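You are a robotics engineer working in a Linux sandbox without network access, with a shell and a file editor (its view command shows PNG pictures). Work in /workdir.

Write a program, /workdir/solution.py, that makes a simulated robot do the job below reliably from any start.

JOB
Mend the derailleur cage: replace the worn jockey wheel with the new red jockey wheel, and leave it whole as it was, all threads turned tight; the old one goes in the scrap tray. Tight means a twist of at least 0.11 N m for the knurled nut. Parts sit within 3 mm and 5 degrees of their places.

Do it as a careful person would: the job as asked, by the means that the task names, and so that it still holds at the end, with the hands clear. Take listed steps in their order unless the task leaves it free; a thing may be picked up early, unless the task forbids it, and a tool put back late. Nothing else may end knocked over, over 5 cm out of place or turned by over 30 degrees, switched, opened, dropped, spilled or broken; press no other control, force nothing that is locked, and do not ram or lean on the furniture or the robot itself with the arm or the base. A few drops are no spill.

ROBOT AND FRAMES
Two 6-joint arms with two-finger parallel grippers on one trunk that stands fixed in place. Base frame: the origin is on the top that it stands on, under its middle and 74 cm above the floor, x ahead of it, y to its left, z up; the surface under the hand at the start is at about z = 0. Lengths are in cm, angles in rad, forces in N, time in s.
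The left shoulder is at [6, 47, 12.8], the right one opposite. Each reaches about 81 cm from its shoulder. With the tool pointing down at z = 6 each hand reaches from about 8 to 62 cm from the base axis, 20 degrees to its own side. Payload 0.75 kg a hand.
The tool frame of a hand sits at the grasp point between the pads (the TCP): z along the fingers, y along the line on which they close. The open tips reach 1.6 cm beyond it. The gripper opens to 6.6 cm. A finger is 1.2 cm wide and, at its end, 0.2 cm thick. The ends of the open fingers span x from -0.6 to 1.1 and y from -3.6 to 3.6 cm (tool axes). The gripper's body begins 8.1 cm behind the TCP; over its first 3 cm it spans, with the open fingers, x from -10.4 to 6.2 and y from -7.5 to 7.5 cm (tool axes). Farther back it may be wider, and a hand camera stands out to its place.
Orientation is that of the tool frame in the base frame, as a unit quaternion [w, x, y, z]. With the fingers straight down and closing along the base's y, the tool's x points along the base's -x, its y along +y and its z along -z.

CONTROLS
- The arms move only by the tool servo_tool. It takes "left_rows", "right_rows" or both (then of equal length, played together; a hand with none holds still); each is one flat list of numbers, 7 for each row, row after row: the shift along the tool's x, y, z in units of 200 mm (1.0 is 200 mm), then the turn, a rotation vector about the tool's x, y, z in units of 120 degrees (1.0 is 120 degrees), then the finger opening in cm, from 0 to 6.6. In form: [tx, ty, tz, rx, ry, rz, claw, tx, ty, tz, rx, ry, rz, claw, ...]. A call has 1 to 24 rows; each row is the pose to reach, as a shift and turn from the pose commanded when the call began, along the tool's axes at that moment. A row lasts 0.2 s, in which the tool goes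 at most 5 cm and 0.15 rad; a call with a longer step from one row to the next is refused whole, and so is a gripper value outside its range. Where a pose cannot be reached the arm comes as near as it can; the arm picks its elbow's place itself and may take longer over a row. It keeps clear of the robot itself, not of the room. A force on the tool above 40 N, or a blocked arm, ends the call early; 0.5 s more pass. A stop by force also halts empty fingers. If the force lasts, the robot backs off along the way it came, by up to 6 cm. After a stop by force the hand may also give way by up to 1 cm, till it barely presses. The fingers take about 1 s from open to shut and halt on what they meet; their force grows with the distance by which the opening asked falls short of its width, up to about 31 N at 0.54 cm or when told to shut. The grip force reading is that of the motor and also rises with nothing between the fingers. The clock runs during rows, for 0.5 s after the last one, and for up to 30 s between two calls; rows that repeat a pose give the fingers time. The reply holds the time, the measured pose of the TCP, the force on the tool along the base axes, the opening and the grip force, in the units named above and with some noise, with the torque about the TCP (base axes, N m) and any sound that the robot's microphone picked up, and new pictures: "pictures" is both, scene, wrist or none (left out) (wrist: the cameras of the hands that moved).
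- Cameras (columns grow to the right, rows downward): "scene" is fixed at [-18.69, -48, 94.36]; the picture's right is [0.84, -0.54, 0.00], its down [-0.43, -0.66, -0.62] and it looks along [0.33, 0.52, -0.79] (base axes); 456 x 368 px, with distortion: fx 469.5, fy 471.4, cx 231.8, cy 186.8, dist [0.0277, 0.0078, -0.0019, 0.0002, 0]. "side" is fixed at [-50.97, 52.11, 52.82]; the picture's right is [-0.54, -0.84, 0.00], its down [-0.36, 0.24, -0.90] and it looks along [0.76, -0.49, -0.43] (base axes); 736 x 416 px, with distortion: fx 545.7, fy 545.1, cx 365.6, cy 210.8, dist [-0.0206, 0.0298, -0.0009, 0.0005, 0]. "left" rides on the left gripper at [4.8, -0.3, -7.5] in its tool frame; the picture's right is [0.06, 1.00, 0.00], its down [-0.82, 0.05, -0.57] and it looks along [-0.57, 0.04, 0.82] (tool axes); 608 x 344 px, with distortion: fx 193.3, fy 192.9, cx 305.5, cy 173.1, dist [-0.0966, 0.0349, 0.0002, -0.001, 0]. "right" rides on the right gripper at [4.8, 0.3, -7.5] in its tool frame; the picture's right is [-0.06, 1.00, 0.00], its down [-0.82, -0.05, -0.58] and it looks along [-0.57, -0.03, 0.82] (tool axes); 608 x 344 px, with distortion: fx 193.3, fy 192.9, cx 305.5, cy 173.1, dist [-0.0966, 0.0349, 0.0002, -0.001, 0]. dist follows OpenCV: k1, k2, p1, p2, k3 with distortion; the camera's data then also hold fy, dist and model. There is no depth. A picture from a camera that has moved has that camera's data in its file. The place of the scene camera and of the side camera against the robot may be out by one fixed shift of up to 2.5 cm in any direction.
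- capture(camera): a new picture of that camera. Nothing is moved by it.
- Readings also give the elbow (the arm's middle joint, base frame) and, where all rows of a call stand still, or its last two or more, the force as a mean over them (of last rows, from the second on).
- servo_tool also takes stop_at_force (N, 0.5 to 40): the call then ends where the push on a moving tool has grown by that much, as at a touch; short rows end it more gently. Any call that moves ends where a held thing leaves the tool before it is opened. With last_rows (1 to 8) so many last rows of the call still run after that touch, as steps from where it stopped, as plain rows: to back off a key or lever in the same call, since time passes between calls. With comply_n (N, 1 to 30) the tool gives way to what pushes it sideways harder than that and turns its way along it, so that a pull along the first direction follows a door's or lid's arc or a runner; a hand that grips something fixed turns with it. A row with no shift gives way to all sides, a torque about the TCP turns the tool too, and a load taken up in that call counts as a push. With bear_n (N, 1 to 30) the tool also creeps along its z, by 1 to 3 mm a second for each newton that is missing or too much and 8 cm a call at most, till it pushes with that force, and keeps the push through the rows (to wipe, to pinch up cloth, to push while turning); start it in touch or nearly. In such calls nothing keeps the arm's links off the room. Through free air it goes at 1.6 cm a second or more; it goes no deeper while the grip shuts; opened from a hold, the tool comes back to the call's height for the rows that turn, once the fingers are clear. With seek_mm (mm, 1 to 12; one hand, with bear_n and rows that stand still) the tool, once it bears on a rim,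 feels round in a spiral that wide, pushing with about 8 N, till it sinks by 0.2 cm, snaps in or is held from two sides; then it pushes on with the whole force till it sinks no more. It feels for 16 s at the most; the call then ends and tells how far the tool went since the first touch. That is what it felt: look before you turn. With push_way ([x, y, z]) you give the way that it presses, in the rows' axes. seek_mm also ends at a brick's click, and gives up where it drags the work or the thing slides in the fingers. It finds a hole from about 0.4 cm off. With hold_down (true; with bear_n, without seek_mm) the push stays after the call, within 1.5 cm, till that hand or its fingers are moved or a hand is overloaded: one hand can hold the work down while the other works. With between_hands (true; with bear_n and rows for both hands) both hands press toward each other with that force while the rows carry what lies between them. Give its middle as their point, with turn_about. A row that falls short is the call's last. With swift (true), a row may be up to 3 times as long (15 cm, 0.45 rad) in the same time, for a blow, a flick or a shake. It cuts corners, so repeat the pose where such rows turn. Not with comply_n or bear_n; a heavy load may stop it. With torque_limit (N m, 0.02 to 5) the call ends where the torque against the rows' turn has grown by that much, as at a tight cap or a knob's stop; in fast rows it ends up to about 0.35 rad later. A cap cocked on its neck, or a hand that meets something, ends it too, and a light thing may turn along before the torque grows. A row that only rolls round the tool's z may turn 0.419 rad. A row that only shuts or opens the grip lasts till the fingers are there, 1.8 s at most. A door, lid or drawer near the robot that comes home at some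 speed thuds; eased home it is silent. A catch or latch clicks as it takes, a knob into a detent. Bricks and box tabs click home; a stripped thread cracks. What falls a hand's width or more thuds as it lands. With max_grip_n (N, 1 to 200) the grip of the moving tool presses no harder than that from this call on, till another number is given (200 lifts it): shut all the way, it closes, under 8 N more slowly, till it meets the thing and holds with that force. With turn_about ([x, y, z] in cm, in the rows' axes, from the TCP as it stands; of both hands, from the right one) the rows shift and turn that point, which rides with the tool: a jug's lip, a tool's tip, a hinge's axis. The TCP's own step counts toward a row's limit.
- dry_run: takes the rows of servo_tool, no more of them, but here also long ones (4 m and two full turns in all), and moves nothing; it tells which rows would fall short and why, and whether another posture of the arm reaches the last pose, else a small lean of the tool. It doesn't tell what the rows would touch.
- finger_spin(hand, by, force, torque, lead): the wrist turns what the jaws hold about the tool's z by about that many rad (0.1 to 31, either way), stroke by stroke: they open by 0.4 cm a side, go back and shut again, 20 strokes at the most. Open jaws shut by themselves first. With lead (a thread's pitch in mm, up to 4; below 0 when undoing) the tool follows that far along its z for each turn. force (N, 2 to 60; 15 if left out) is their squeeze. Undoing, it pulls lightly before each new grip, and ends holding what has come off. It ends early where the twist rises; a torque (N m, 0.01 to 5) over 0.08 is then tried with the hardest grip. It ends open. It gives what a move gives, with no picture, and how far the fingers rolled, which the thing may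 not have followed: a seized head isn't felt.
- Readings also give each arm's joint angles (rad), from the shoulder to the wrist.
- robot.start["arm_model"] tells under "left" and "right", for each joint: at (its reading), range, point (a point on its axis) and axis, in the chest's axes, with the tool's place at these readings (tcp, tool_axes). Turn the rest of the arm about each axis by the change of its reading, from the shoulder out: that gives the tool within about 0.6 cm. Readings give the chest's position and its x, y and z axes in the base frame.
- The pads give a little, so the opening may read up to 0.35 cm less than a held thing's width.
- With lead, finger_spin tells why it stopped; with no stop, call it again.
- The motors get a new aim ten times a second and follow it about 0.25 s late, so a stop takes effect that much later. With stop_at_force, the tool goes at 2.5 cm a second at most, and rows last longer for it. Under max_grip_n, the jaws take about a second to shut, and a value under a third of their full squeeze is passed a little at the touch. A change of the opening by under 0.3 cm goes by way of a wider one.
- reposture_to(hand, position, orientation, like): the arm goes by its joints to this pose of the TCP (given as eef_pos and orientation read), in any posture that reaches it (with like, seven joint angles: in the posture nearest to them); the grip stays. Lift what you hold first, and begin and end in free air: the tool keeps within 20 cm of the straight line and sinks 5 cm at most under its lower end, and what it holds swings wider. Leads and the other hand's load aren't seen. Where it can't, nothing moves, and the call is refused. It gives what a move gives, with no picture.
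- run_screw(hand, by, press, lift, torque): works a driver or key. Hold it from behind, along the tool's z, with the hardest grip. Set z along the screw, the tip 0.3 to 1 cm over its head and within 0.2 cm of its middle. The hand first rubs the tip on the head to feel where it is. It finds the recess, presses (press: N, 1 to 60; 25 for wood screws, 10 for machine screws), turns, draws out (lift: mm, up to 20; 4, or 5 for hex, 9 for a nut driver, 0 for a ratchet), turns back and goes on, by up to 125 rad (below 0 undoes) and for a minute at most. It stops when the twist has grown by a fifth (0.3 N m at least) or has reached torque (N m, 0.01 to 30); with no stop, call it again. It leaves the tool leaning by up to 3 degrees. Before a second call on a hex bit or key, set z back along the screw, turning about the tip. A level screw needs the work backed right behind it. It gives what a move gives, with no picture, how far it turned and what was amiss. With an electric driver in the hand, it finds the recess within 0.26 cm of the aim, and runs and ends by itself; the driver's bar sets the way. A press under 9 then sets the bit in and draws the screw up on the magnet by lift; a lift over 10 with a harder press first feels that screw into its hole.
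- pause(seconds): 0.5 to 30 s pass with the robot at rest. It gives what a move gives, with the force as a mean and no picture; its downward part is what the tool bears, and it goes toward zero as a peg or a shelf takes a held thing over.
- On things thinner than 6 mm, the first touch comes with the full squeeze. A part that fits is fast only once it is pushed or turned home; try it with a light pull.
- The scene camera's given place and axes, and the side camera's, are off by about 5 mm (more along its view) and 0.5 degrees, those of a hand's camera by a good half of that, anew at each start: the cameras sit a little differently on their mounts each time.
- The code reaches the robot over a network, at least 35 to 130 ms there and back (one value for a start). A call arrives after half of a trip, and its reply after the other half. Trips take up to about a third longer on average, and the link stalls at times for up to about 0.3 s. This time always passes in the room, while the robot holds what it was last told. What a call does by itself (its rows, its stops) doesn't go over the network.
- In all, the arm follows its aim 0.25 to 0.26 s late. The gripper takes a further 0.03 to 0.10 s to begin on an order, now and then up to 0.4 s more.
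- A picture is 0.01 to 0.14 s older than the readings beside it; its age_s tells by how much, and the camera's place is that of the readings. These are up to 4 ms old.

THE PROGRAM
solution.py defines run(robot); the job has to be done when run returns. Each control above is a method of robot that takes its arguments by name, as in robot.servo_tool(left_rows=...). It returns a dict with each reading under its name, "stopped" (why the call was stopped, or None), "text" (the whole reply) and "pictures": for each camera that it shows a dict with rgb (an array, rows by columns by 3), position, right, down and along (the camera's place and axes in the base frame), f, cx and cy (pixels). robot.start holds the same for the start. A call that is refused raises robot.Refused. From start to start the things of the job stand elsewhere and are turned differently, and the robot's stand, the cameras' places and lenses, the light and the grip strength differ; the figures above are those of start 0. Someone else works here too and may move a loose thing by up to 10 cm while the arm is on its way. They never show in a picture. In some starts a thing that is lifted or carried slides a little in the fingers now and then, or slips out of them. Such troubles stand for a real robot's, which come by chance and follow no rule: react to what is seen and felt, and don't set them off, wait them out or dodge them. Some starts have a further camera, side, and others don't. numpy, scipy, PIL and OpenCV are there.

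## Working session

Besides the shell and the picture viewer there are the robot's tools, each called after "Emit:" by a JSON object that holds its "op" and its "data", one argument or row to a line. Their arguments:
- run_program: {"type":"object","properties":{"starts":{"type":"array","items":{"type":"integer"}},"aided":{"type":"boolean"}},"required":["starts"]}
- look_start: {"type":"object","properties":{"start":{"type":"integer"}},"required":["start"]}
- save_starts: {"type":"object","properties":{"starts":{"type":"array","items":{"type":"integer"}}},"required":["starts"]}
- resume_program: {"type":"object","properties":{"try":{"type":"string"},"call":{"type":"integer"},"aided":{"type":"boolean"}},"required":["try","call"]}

Start 0 reads:
t: 0.0
left_eef_pos: [37.06, 37.46, 24.26]
left_orientation: [-0.01, 0.001, 1.0, 0.004]
left_contact_force: [-0.1, 0.4, -0.1]
left_moment: [0.01, 0.02, -0.02]
left_gripper_width: 6.6
left_gripper_force: 0.0
left_joint angles: [0.298, -0.099, 0.0, 1.637, -0.002, 1.625, 0.297]
left_elbow: [8.79, 46.09, 43.2]
right_eef_pos: [39.44, -46.97, 20.17]
right_orientation: [-0.011, 0.001, 1.0, 0.001]
right_contact_force: [-0.4, -0.2, -0.7]
right_moment: [0.02, -0.03, -0.01]
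right_gripper_width: 6.6
right_gripper_force: 0.3
right_joint angles: [0.0, -0.065, 0.0, 1.735, 0.002, 1.494, 0.0]
right_elbow: [10.0, -46.99, 43.1]
chest position: [0.01, -0.0, 12.81]
chest axes: [[1.0, 0.0, 0.0], [0.0, 1.0, 0.0], [0.0, 0.0, 1.0]]
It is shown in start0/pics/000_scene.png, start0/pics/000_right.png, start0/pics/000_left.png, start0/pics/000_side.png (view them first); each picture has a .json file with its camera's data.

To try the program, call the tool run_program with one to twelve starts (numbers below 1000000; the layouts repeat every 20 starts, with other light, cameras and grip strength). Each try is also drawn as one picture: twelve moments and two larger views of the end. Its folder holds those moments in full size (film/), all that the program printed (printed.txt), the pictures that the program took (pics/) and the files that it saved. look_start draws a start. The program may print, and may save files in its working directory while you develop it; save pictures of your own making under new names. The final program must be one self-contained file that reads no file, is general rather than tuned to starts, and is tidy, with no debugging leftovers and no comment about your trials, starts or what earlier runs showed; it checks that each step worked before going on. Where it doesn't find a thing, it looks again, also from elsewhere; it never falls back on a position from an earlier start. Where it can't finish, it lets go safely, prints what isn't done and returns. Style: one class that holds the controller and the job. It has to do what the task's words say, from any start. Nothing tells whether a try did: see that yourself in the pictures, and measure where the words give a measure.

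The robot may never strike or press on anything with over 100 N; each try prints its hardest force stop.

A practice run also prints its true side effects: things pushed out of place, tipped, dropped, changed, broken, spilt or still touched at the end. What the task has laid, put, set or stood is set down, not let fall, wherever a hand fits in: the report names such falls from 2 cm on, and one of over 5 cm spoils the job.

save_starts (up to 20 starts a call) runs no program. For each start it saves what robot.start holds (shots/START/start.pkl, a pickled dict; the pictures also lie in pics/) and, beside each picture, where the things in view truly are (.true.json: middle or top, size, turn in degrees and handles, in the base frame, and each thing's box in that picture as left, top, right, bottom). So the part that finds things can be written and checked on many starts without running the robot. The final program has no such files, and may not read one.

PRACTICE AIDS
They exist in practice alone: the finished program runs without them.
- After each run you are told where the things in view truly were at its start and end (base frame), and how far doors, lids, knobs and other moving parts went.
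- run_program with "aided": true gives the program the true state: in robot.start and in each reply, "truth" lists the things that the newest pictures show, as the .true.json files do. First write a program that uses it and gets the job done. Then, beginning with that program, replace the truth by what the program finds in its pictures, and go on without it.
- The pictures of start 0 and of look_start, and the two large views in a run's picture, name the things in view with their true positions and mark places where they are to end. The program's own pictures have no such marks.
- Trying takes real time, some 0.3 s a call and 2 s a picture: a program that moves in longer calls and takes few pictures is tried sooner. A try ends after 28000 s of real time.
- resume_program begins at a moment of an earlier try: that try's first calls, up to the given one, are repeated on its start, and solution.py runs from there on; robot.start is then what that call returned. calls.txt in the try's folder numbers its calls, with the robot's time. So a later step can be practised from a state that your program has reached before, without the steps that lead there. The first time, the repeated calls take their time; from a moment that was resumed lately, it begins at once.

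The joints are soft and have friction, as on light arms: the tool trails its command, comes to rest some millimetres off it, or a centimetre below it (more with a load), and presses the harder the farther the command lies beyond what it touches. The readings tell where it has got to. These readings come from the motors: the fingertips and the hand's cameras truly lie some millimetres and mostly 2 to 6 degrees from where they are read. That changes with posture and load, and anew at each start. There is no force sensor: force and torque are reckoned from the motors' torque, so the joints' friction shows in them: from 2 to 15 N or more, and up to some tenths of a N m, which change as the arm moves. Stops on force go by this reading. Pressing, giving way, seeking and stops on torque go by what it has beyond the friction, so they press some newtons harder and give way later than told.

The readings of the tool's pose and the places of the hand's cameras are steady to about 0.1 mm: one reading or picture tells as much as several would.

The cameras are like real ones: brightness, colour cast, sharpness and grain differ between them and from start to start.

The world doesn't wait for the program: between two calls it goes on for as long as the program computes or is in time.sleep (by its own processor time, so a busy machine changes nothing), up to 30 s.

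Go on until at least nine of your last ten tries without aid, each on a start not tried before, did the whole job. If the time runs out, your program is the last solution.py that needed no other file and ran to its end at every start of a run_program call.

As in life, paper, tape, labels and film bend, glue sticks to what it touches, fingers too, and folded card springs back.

```bash
cd /workdir; ls -laR . | head -50; cat start0/pics/*.json; nproc; free -g; python3 -c "import cv2, numpy, scipy; print(cv2.__version__, numpy.__version__, scipy.__version__)"
```

```text
.:
total 16
drwxr-xr-x  4 agent agent 4096 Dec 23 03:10 .
drwxr-xr-x 22 root  root  4096 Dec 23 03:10 ..
drwxr-xr-x  2 agent agent 4096 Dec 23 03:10 pics
drwxr-xr-x  3 agent agent 4096 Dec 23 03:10 start0

./pics:
total 8
drwxr-xr-x 2 agent agent 4096 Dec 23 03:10 .
drwxr-xr-x 4 agent agent 4096 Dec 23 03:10 ..

./start0:
total 12
drwxr-xr-x 3 agent agent 4096 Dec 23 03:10 .
drwxr-xr-x 4 agent agent 4096 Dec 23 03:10 ..
drwxr-xr-x 2 agent agent 4096 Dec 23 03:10 pics

./start0/pics:
total 1240
drwxr-xr-x 2 agent agent   4096 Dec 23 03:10 .
drwxr-xr-x 3 agent agent   4096 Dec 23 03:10 ..
-rw-r--r-- 1 agent agent    273 Jan  1  1970 000_left.json
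-rw-r--r-- 1 agent agent 293075 Jan  1  1970 000_left.png
-rw-r--r-- 1 agent agent    275 Jan  1  1970 000_right.json
-rw-r--r-- 1 agent agent 241656 Jan  1  1970 000_right.png
-rw-r--r-- 1 agent agent    273 Jan  1  1970 000_scene.json
-rw-r--r-- 1 agent agent 256751 Jan  1  1970 000_scene.png
-rw-r--r-- 1 agent agent    275 Jan  1  1970 000_side.json
-rw-r--r-- 1 agent agent 446792 Jan  1  1970 000_side.png
{"position": [32.57, 37.15, 31.93], "right": [-0.0571, 0.9983, 0.0089], "down": [0.8281, 0.0425, 0.5589], "along": [0.5576, 0.0393, -0.8292], "f": 193.3, "cx": 305.5, "cy": 173.1, "fy": 192.9, "dist": [-0.0966, 0.0349, 0.0002, -0.001, 0], "model": "radial", "age_s": 0.034}{"position": [34.72, -46.66, 27.7], "right": [0.0615, 0.9982, -0.0003], "down": [0.8286, -0.0508, 0.5575], "along": [0.5565, -0.0346, -0.8301], "f": 193.3, "cx": 305.5, "cy": 173.1, "fy": 192.9, "dist": [-0.0966, 0.0349, 0.0002, -0.001, 0], "model": "radial", "age_s": 0.023}{"position": [-18.69, -48.0, 94.36], "right": [0.8418, -0.5397, 0.0], "down": [-0.4255, -0.6636, -0.6153], "along": [0.3321, 0.518, -0.7883], "f": 469.5, "cx": 231.8, "cy": 186.8, "fy": 471.4, "dist": [0.0277, 0.0078, -0.0019, 0.0002, 0], "model": "radial", "age_s": 0.034}{"position": [-50.97, 52.11, 52.82], "right": [-0.5422, -0.8402, 0.0], "down": [-0.3645, 0.2352, -0.901], "along": [0.7571, -0.4885, -0.4338], "f": 545.7, "cx": 365.6, "cy": 210.8, "fy": 545.1, "dist": [-0.0206, 0.0298, -0.0009, 0.0005, 0], "model": "radial", "age_s": 0.038}2
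               total        used        free      shared  buff/cache   available
Mem:               3           0           3           0           0           3
Swap:              0           0           0
4.12.0 2.3.5 1.16.1
```

View /workdir/start0/pics/000_scene.png

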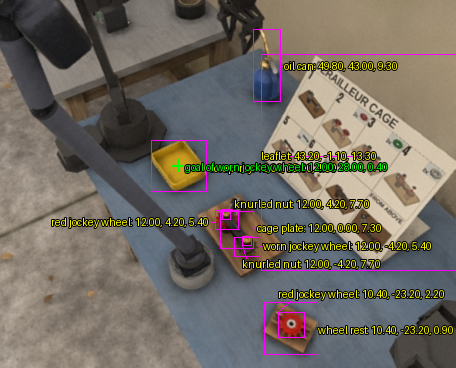

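View /workdir/start0/pics/000_right.png

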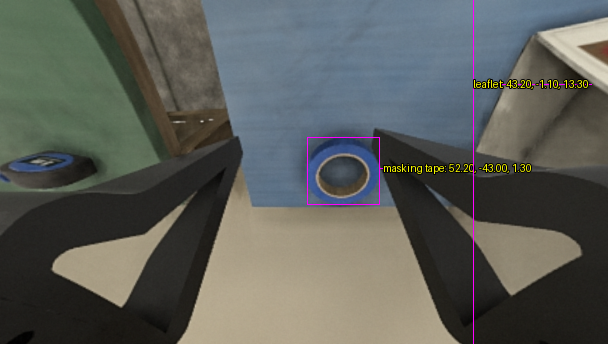

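View /workdir/start0/pics/000_left.png

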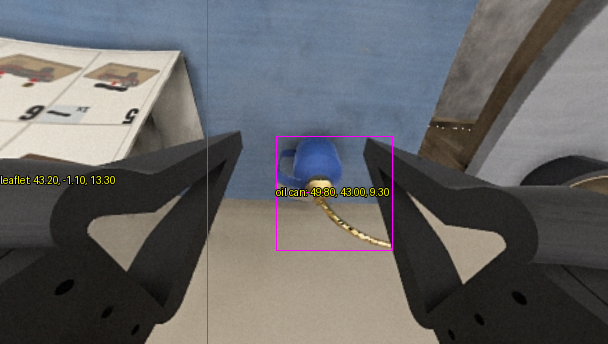

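View /workdir/start0/pics/000_side.png

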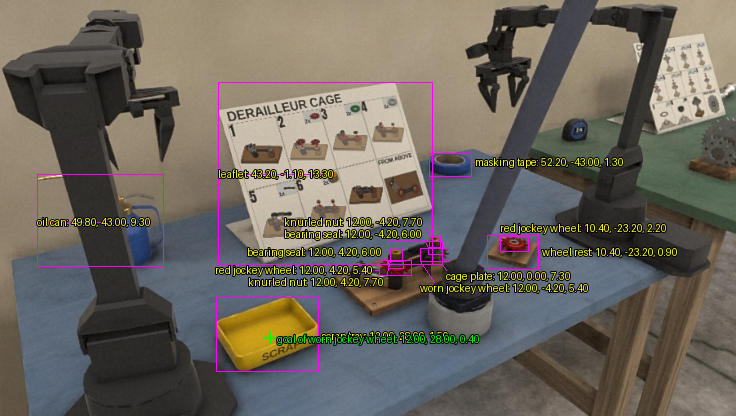

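Emit:
{"op": "save_starts", "data": {
  "starts": [0,1,2,3,4,5,6,7,8,9,10,11,12,13,14,15,16,17,18,19]
}}

```text
shots/0: start.pkl, pics/000_scene.true.json, pics/000_right.true.json, pics/000_left.true.json, pics/000_side.true.json
shots/1: start.pkl, pics/000_scene.true.json, pics/000_right.true.json, pics/000_left.true.json, pics/000_side.true.json
shots/2: start.pkl, pics/000_scene.true.json, pics/000_right.true.json, pics/000_left.true.json, pics/000_side.true.json
shots/3: start.pkl, pics/000_scene.true.json, pics/000_right.true.json, pics/000_left.true.json, pics/000_side.true.json
shots/4: start.pkl, pics/000_scene.true.json, pics/000_right.true.json, pics/000_left.true.json, pics/000_side.true.json
shots/5: start.pkl, pics/000_scene.true.json, pics/000_right.true.json, pics/000_left.true.json, pics/000_side.true.json
shots/6: start.pkl, pics/000_scene.true.json, pics/000_right.true.json, pics/000_left.true.json, pics/000_side.true.json
shots/7: start.pkl, pics/000_scene.true.json, pics/000_right.true.json, pics/000_left.true.json, pics/000_side.true.json
shots/8: start.pkl, pics/000_scene.true.json, pics/000_right.true.json, pics/000_left.true.json, pics/000_side.true.json
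shots/9: start.pkl, pics/000_scene.true.json, pics/000_right.true.json, pics/000_left.true.json, pics/000_side.true.json
shots/10: start.pkl, pics/000_scene.true.json, pics/000_right.true.json, pics/000_left.true.json, pics/000_side.true.json
shots/11: start.pkl, pics/000_scene.true.json, pics/000_right.true.json, pics/000_left.true.json, pics/000_side.true.json
shots/12: start.pkl, pics/000_scene.true.json, pics/000_right.true.json, pics/000_left.true.json, pics/000_side.true.json
shots/13: start.pkl, pics/000_scene.true.json, pics/000_right.true.json, pics/000_left.true.json, pics/000_side.true.json
shots/14: start.pkl, pics/000_scene.true.json, pics/000_right.true.json, pics/000_left.true.json, pics/000_side.true.json
shots/15: start.pkl, pics/000_scene.true.json, pics/000_right.true.json, pics/000_left.true.json, pics/000_side.true.json
shots/16: start.pkl, pics/000_scene.true.json, pics/000_right.true.json, pics/000_left.true.json, pics/000_side.true.json
shots/17: start.pkl, pics/000_scene.true.json, pics/000_right.true.json, pics/000_left.true.json, pics/000_side.true.json
shots/18: start.pkl, pics/000_scene.true.json, pics/000_right.true.json, pics/000_left.true.json, pics/000_side.true.json
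shots/19: start.pkl, pics/000_scene.true.json, pics/000_right.true.json, pics/000_left.true.json, pics/000_side.true.json
```

```bash
cd /workdir; ls shots/0 shots/0/pics; cat shots/0/pics/000_side.true.json; echo; cat shots/0/pics/000_scene.true.json; python3 -c "
import pickle
d=pickle.load(open('shots/0/start.pkl','rb'))
for k,v in d.items():
    if k=='pictures':
        for c,p in v.items(): print(c,{a:(b if a!='rgb' else b.shape) for a,b in p.items()})
    else: print(k,':',v)
"
```

```text
shots/0:
pics
start.pkl

shots/0/pics:
000_left.json
000_left.png
000_left.true.json
000_right.json
000_right.png
000_right.true.json
000_scene.json
000_scene.png
000_scene.true.json
000_side.json
000_side.png
000_side.true.json
{"time_s": 0.0, "things": [{"name": "red jockey wheel", "centre": [12.0, 4.2, 5.4], "size": [5.4, 5.4, 0.8], "yaw": -90.0, "tilt": 0, "foot_top_z": [5.0, 5.8], "box": [379, 260, 411, 275]}, {"name": "bearing seal", "centre": [12.0, 4.2, 6.0], "size": [2.7, 2.7, 0.4], "yaw": -90.0, "tilt": 0, "foot_top_z": [5.8, 6.2], "box": [388, 261, 403, 268]}, {"name": "red jockey wheel", "centre": [10.4, -23.2, 2.2], "size": [5.4, 5.4, 0.8], "yaw": -62.0, "tilt": 0, "foot_top_z": [1.8, 2.6], "box": [500, 236, 528, 251]}, {"name": "bearing seal", "centre": [12.0, -4.2, 6.0], "size": [2.7, 2.7, 0.4], "yaw": -90.0, "tilt": 0, "foot_top_z": [5.8, 6.2], "box": [428, 248, 442, 254]}, {"name": "cage plate", "centre": [12.0, 0.0, 7.3], "size": [11.3, 2.9, 1.3], "yaw": -90.0, "tilt": 0, "foot_top_z": [6.7, 8.0], "box": [387, 241, 442, 264]}, {"name": "knurled nut", "centre": [12.0, 4.2, 7.7], "size": [1.9, 1.9, 1.1], "yaw": -90.0, "tilt": 0, "foot_top_z": [7.1, 8.2], "box": [390, 249, 402, 260]}, {"name": "knurled nut", "centre": [12.0, -4.2, 7.7], "size": [1.9, 1.9, 1.1],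 "yaw": -90.0, "tilt": 0, "foot_top_z": [7.1, 8.2], "box": [429, 236, 440, 247]}, {"name": "worn jockey wheel", "centre": [12.0, -4.2, 5.4], "size": [5.4, 5.4, 0.8], "yaw": -90.0, "tilt": 0, "foot_top_z": [5.0, 5.8], "box": [420, 248, 449, 261]}, {"name": "scrap tray", "top": [12.0, 28.0, 0.4], "size": [12.4, 9.4], "yaw": -90.0}, {"name": "oil can", "centre": [49.8, 43.0, 9.3], "size": [18.6, 7.8, 18.6], "yaw": -104.0, "tilt": 0, "foot_top_z": [0.0, 18.6], "handles": [[47.6, 34.2, 6.0]], "box": [37, 174, 163, 266]}, {"name": "masking tape", "centre": [52.2, -43.0, 1.3], "size": [11.2, 11.2, 2.5], "yaw": -76.0, "tilt": 0, "foot_top_z": [0.0, 2.5], "box": [429, 153, 471, 176]}, {"name": "scrap tray", "centre": [12.0, 28.0, 1.5], "size": [13.0, 10.0, 3.0], "yaw": -90.0, "tilt": 0, "foot_top_z": [0.0, 3.0], "box": [216, 297, 318, 371]}, {"name": "leaflet", "centre": [43.2, -1.1, 13.3], "size": [42.0, 19.3, 26.5], "yaw": -88.0, "tilt": 0, "foot_top_z": [0.0, 26.5], "box": [218, 82, 432, 264]}, {"name": "wheel rest", "centre": [10.4, -23.2, 0.9], "size": [9.0, 7.5, 1.8], "yaw": -62.0, "tilt": 0, "foot_top_z": [0.0, 1.8], "box": [487, 235, 538, 269]}]}
{"time_s": 0.0, "things": [{"name": "red jockey wheel", "centre": [12.0, 4.2, 5.4], "size": [5.4, 5.4, 0.8], "yaw": -90.0, "tilt": 0, "foot_top_z": [5.0, 5.8], "box": [215, 210, 238, 229]}, {"name": "bearing seal", "centre": [12.0, 4.2, 6.0], "size": [2.7, 2.7, 0.4], "yaw": -90.0, "tilt": 0, "foot_top_z": [5.8, 6.2]}, {"name": "red jockey wheel", "centre": [10.4, -23.2, 2.2], "size": [5.4, 5.4, 0.8], "yaw": -62.0, "tilt": 0, "foot_top_z": [1.8, 2.6], "box": [278, 312, 304, 337]}, {"name": "bearing seal", "centre": [12.0, -4.2, 6.0], "size": [2.7, 2.7, 0.4], "yaw": -90.0, "tilt": 0, "foot_top_z": [5.8, 6.2]}, {"name": "cage plate",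 "centre": [12.0, 0.0, 7.3], "size": [11.3, 2.9, 1.3], "yaw": -90.0, "tilt": 0, "foot_top_z": [6.7, 8.0], "box": [220, 211, 253, 248]}, {"name": "knurled nut", "centre": [12.0, 4.2, 7.7], "size": [1.9, 1.9, 1.1], "yaw": -90.0, "tilt": 0, "foot_top_z": [7.1, 8.2], "box": [222, 209, 230, 219]}, {"name": "knurled nut", "centre": [12.0, -4.2, 7.7], "size": [1.9, 1.9, 1.1], "yaw": -90.0, "tilt": 0, "foot_top_z": [7.1, 8.2], "box": [242, 236, 251, 245]}, {"name": "worn jockey wheel", "centre": [12.0, -4.2, 5.4], "size": [5.4, 5.4, 0.8], "yaw": -90.0, "tilt": 0, "foot_top_z": [5.0, 5.8], "box": [234, 237, 259, 256]}, {"name": "scrap tray", "top": [12.0, 28.0, 0.4], "size": [12.4, 9.4], "yaw": -90.0}, {"name": "oil can", "centre": [49.8, 43.0, 9.3], "size": [18.6, 7.8, 18.6], "yaw": -104.0, "tilt": 0, "foot_top_z": [0.0, 18.6], "handles": [[47.6, 34.2, 6.0]], "box": [253, 29, 280, 101]}, {"name": "masking tape", "centre": [52.2, -43.0, 1.3], "size": [11.2, 11.2, 2.5], "yaw": -76.0, "tilt": 0, "foot_top_z": [0.0, 2.5]}, {"name": "scrap tray", "centre": [12.0, 28.0, 1.5], "size": [13.0, 10.0, 3.0], "yaw": -90.0, "tilt": 0, "foot_top_z": [0.0, 3.0], "box": [151, 140, 206, 191]}, {"name": "leaflet", "centre": [43.2, -1.1, 13.3], "size": [42.0, 19.3, 26.5], "yaw": -88.0, "tilt": 0, "foot_top_z": [0.0, 26.5], "box": [261, 54, 461, 270]}, {"name": "wheel rest", "centre": [10.4, -23.2, 0.9], "size": [9.0, 7.5, 1.8], "yaw": -62.0, "tilt": 0, "foot_top_z": [0.0, 1.8], "box": [264, 302, 317, 354]}]}stopped : None
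text : t: 0.0
left_eef_pos: [37.06, 37.46, 24.26]
left_orientation: [-0.01, 0.001, 1.0, 0.004]
left_contact_force: [-0.1, 0.4, -0.1]
left_moment: [0.01, 0.02, -0.02]
left_gripper_width: 6.6
left_gripper_force: 0.0
left_joint angles: [0.298, -0.099, 0.0, 1.637, -0.002, 1.625, 0.297]
left_elbow: [8.79, 46.09, 43.2]
right_eef_pos: [39.44, -46.97, 20.17]
right_orientation: [-0.011, 0.001, 1.0, 0.001]
right_contact_force: [-0.4, -0.2, -0.7]
right_moment: [0.02, -0.03, -0.01]
right_gripper_width: 6.6
right_gripper_force: 0.3
right_joint angles: [0.0, -0.065, 0.0, 1.735, 0.002, 1.494, 0.0]
right_elbow: [10.0, -46.99, 43.1]
chest position: [0.01, -0.0, 12.81]
chest axes: [[1.0, 0.0, 0.0], [0.0, 1.0, 0.0], [0.0, 0.0, 1.0]]
t : 0.0
left_eef_pos : [37.06, 37.46, 24.26]
left_orientation : [-0.01, 0.001, 1.0, 0.004]
left_contact_force : [-0.1, 0.4, -0.1]
left_moment : [0.01, 0.02, -0.02]
left_gripper_width : 6.6
left_gripper_force : 0.0
left_joint angles : [0.298, -0.099, 0.0, 1.637, -0.002, 1.625, 0.297]
left_elbow : [8.79, 46.09, 43.2]
right_eef_pos : [39.44, -46.97, 20.17]
right_orientation : [-0.011, 0.001, 1.0, 0.001]
right_contact_force : [-0.4, -0.2, -0.7]
right_moment : [0.02, -0.03, -0.01]
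right_gripper_width : 6.6
right_gripper_force : 0.3
right_joint angles : [0.0, -0.065, 0.0, 1.735, 0.002, 1.494, 0.0]
right_elbow : [10.0, -46.99, 43.1]
chest position : [0.01, -0.0, 12.81]
chest axes : [[1.0, 0.0, 0.0], [0.0, 1.0, 0.0], [0.0, 0.0, 1.0]]
scene {'position': array([-18.69, -48.  ,  94.36]), 'right': array([ 0.8418, -0.5397,  0.    ]), 'down': array([-0.4255, -0.6636, -0.6153]), 'along': array([ 0.3321,  0.518 , -0.7883]), 'f': 469.5, 'cx': 231.8, 'cy': 186.8, 'fy': 471.4, 'dist': array([ 0.0277,  0.0078, -0.0019,  0.0002,  0.    ]), 'model': 'radial', 'age_s': 0.034, 'rgb': (368, 456, 3)}
right {'position': array([ 34.72, -46.66,  27.7 ]), 'right': array([ 6.150e-02,  9.982e-01, -3.000e-04]), 'down': array([ 0.8286, -0.0508,  0.5575]), 'along': array([ 0.5565, -0.0346, -0.8301]), 'f': 193.3, 'cx': 305.5, 'cy': 173.1, 'fy': 192.9, 'dist': array([-0.0966,  0.0349,  0.0002, -0.001 ,  0.    ]), 'model': 'radial', 'age_s': 0.023, 'rgb': (344, 608, 3)}
left {'position': array([32.57, 37.15, 31.93]), 'right': array([-0.0571,  0.9983,  0.0089]), 'down': array([0.8281, 0.0425, 0.5589]), 'along': array([ 0.5576,  0.0393, -0.8292]), 'f': 193.3, 'cx': 305.5, 'cy': 173.1, 'fy': 192.9, 'dist': array([-0.0966,  0.0349,  0.0002, -0.001 ,  0.    ]), 'model': 'radial', 'age_s': 0.034, 'rgb': (344, 608, 3)}
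side {'position': array([-50.97,  52.11,  52.82]), 'right': array([-0.5422, -0.8402,  0.    ]), 'down': array([-0.3645,  0.2352, -0.901 ]), 'along': array([ 0.7571, -0.4885, -0.4338]), 'f': 545.7, 'cx': 365.6, 'cy': 210.8, 'fy': 545.1, 'dist': array([-0.0206,  0.0298, -0.0009,  0.0005,  0.    ]), 'model': 'radial', 'age_s': 0.038, 'rgb': (416, 736, 3)}
arm_model : {'left': {'at': [0.2988, -0.09966, 0.0, 1.63729, -0.00157, 1.6256, 0.29601], 'range': [[-3.05433, 3.05433], [-1.81514, 1.22173], [0.0, 0.0], [0.03491, 3.10669], [-3.05433, 3.05433], [-1.8326, 2.19911], [-3.05433, 3.05433]], 'point': [[6.0, 47.0, -4.8], [6.0, 47.0, 0.0], [6.0, 47.0, 0.0], [8.81, 46.13, 30.45], [27.91, 40.25, 31.11], [37.46, 37.31, 31.44], [37.25, 37.39, 20.97]], 'axis': [[0.0, 0.0, -1.0], [0.2944, 0.9557, 0.0], [0.0, 0.0, 0.0], [0.2944, 0.9557, 0.0], [-0.9552, 0.2942, -0.0331], [0.2943, 0.9557, 0.0016], [0.0202, -0.0078, 0.9998]], 'slides': [False, False, False, False, False, False, False], 'tcp': [37.07, 37.47, 11.47], 'tool_axes': [[-0.9998, 0.0018, 0.0194], [0.0019, 1.0, 0.0078], [-0.0194, 0.0078, -0.9998]]}, 'right': {'at': [0.00017, -0.0644, 0.0, 1.73433, 0.00105, 1.4933, 0.00035], 'range': [[-3.05433, 3.05433], [-1.81514, 1.22173], [0.0, 0.0], [0.03491, 3.10669], [-3.05433, 3.05433], [-1.8326, 2.19911], [-3.05433, 3.05433]], 'point': [[6.0, -47.0, -4.8], [6.0, -47.0, 0.0], [6.0, -47.0, 0.0], [10.01, -47.0, 30.32], [29.91, -47.0, 28.34], [39.86, -46.99, 27.35], [39.64, -46.98, 16.88]], 'axis': [[0.0, 0.0, 1.0], [-0.0002, 1.0, 0.0], [0.0, 0.0, 0.0], [-0.0002, 1.0, 0.0], [0.9951, 0.0002, -0.099], [-0.0001, 1.0, 0.0011], [-0.0217, 0.0011, -0.9998]], 'slides': [False, False, False, False, False, False, False], 'tcp': [39.44, -46.97, 7.39], 'tool_axes': [[-0.9998, 0.001, 0.0209], [0.001, 1.0, 0.001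], [-0.0209, 0.001, -0.9998]]}}
```

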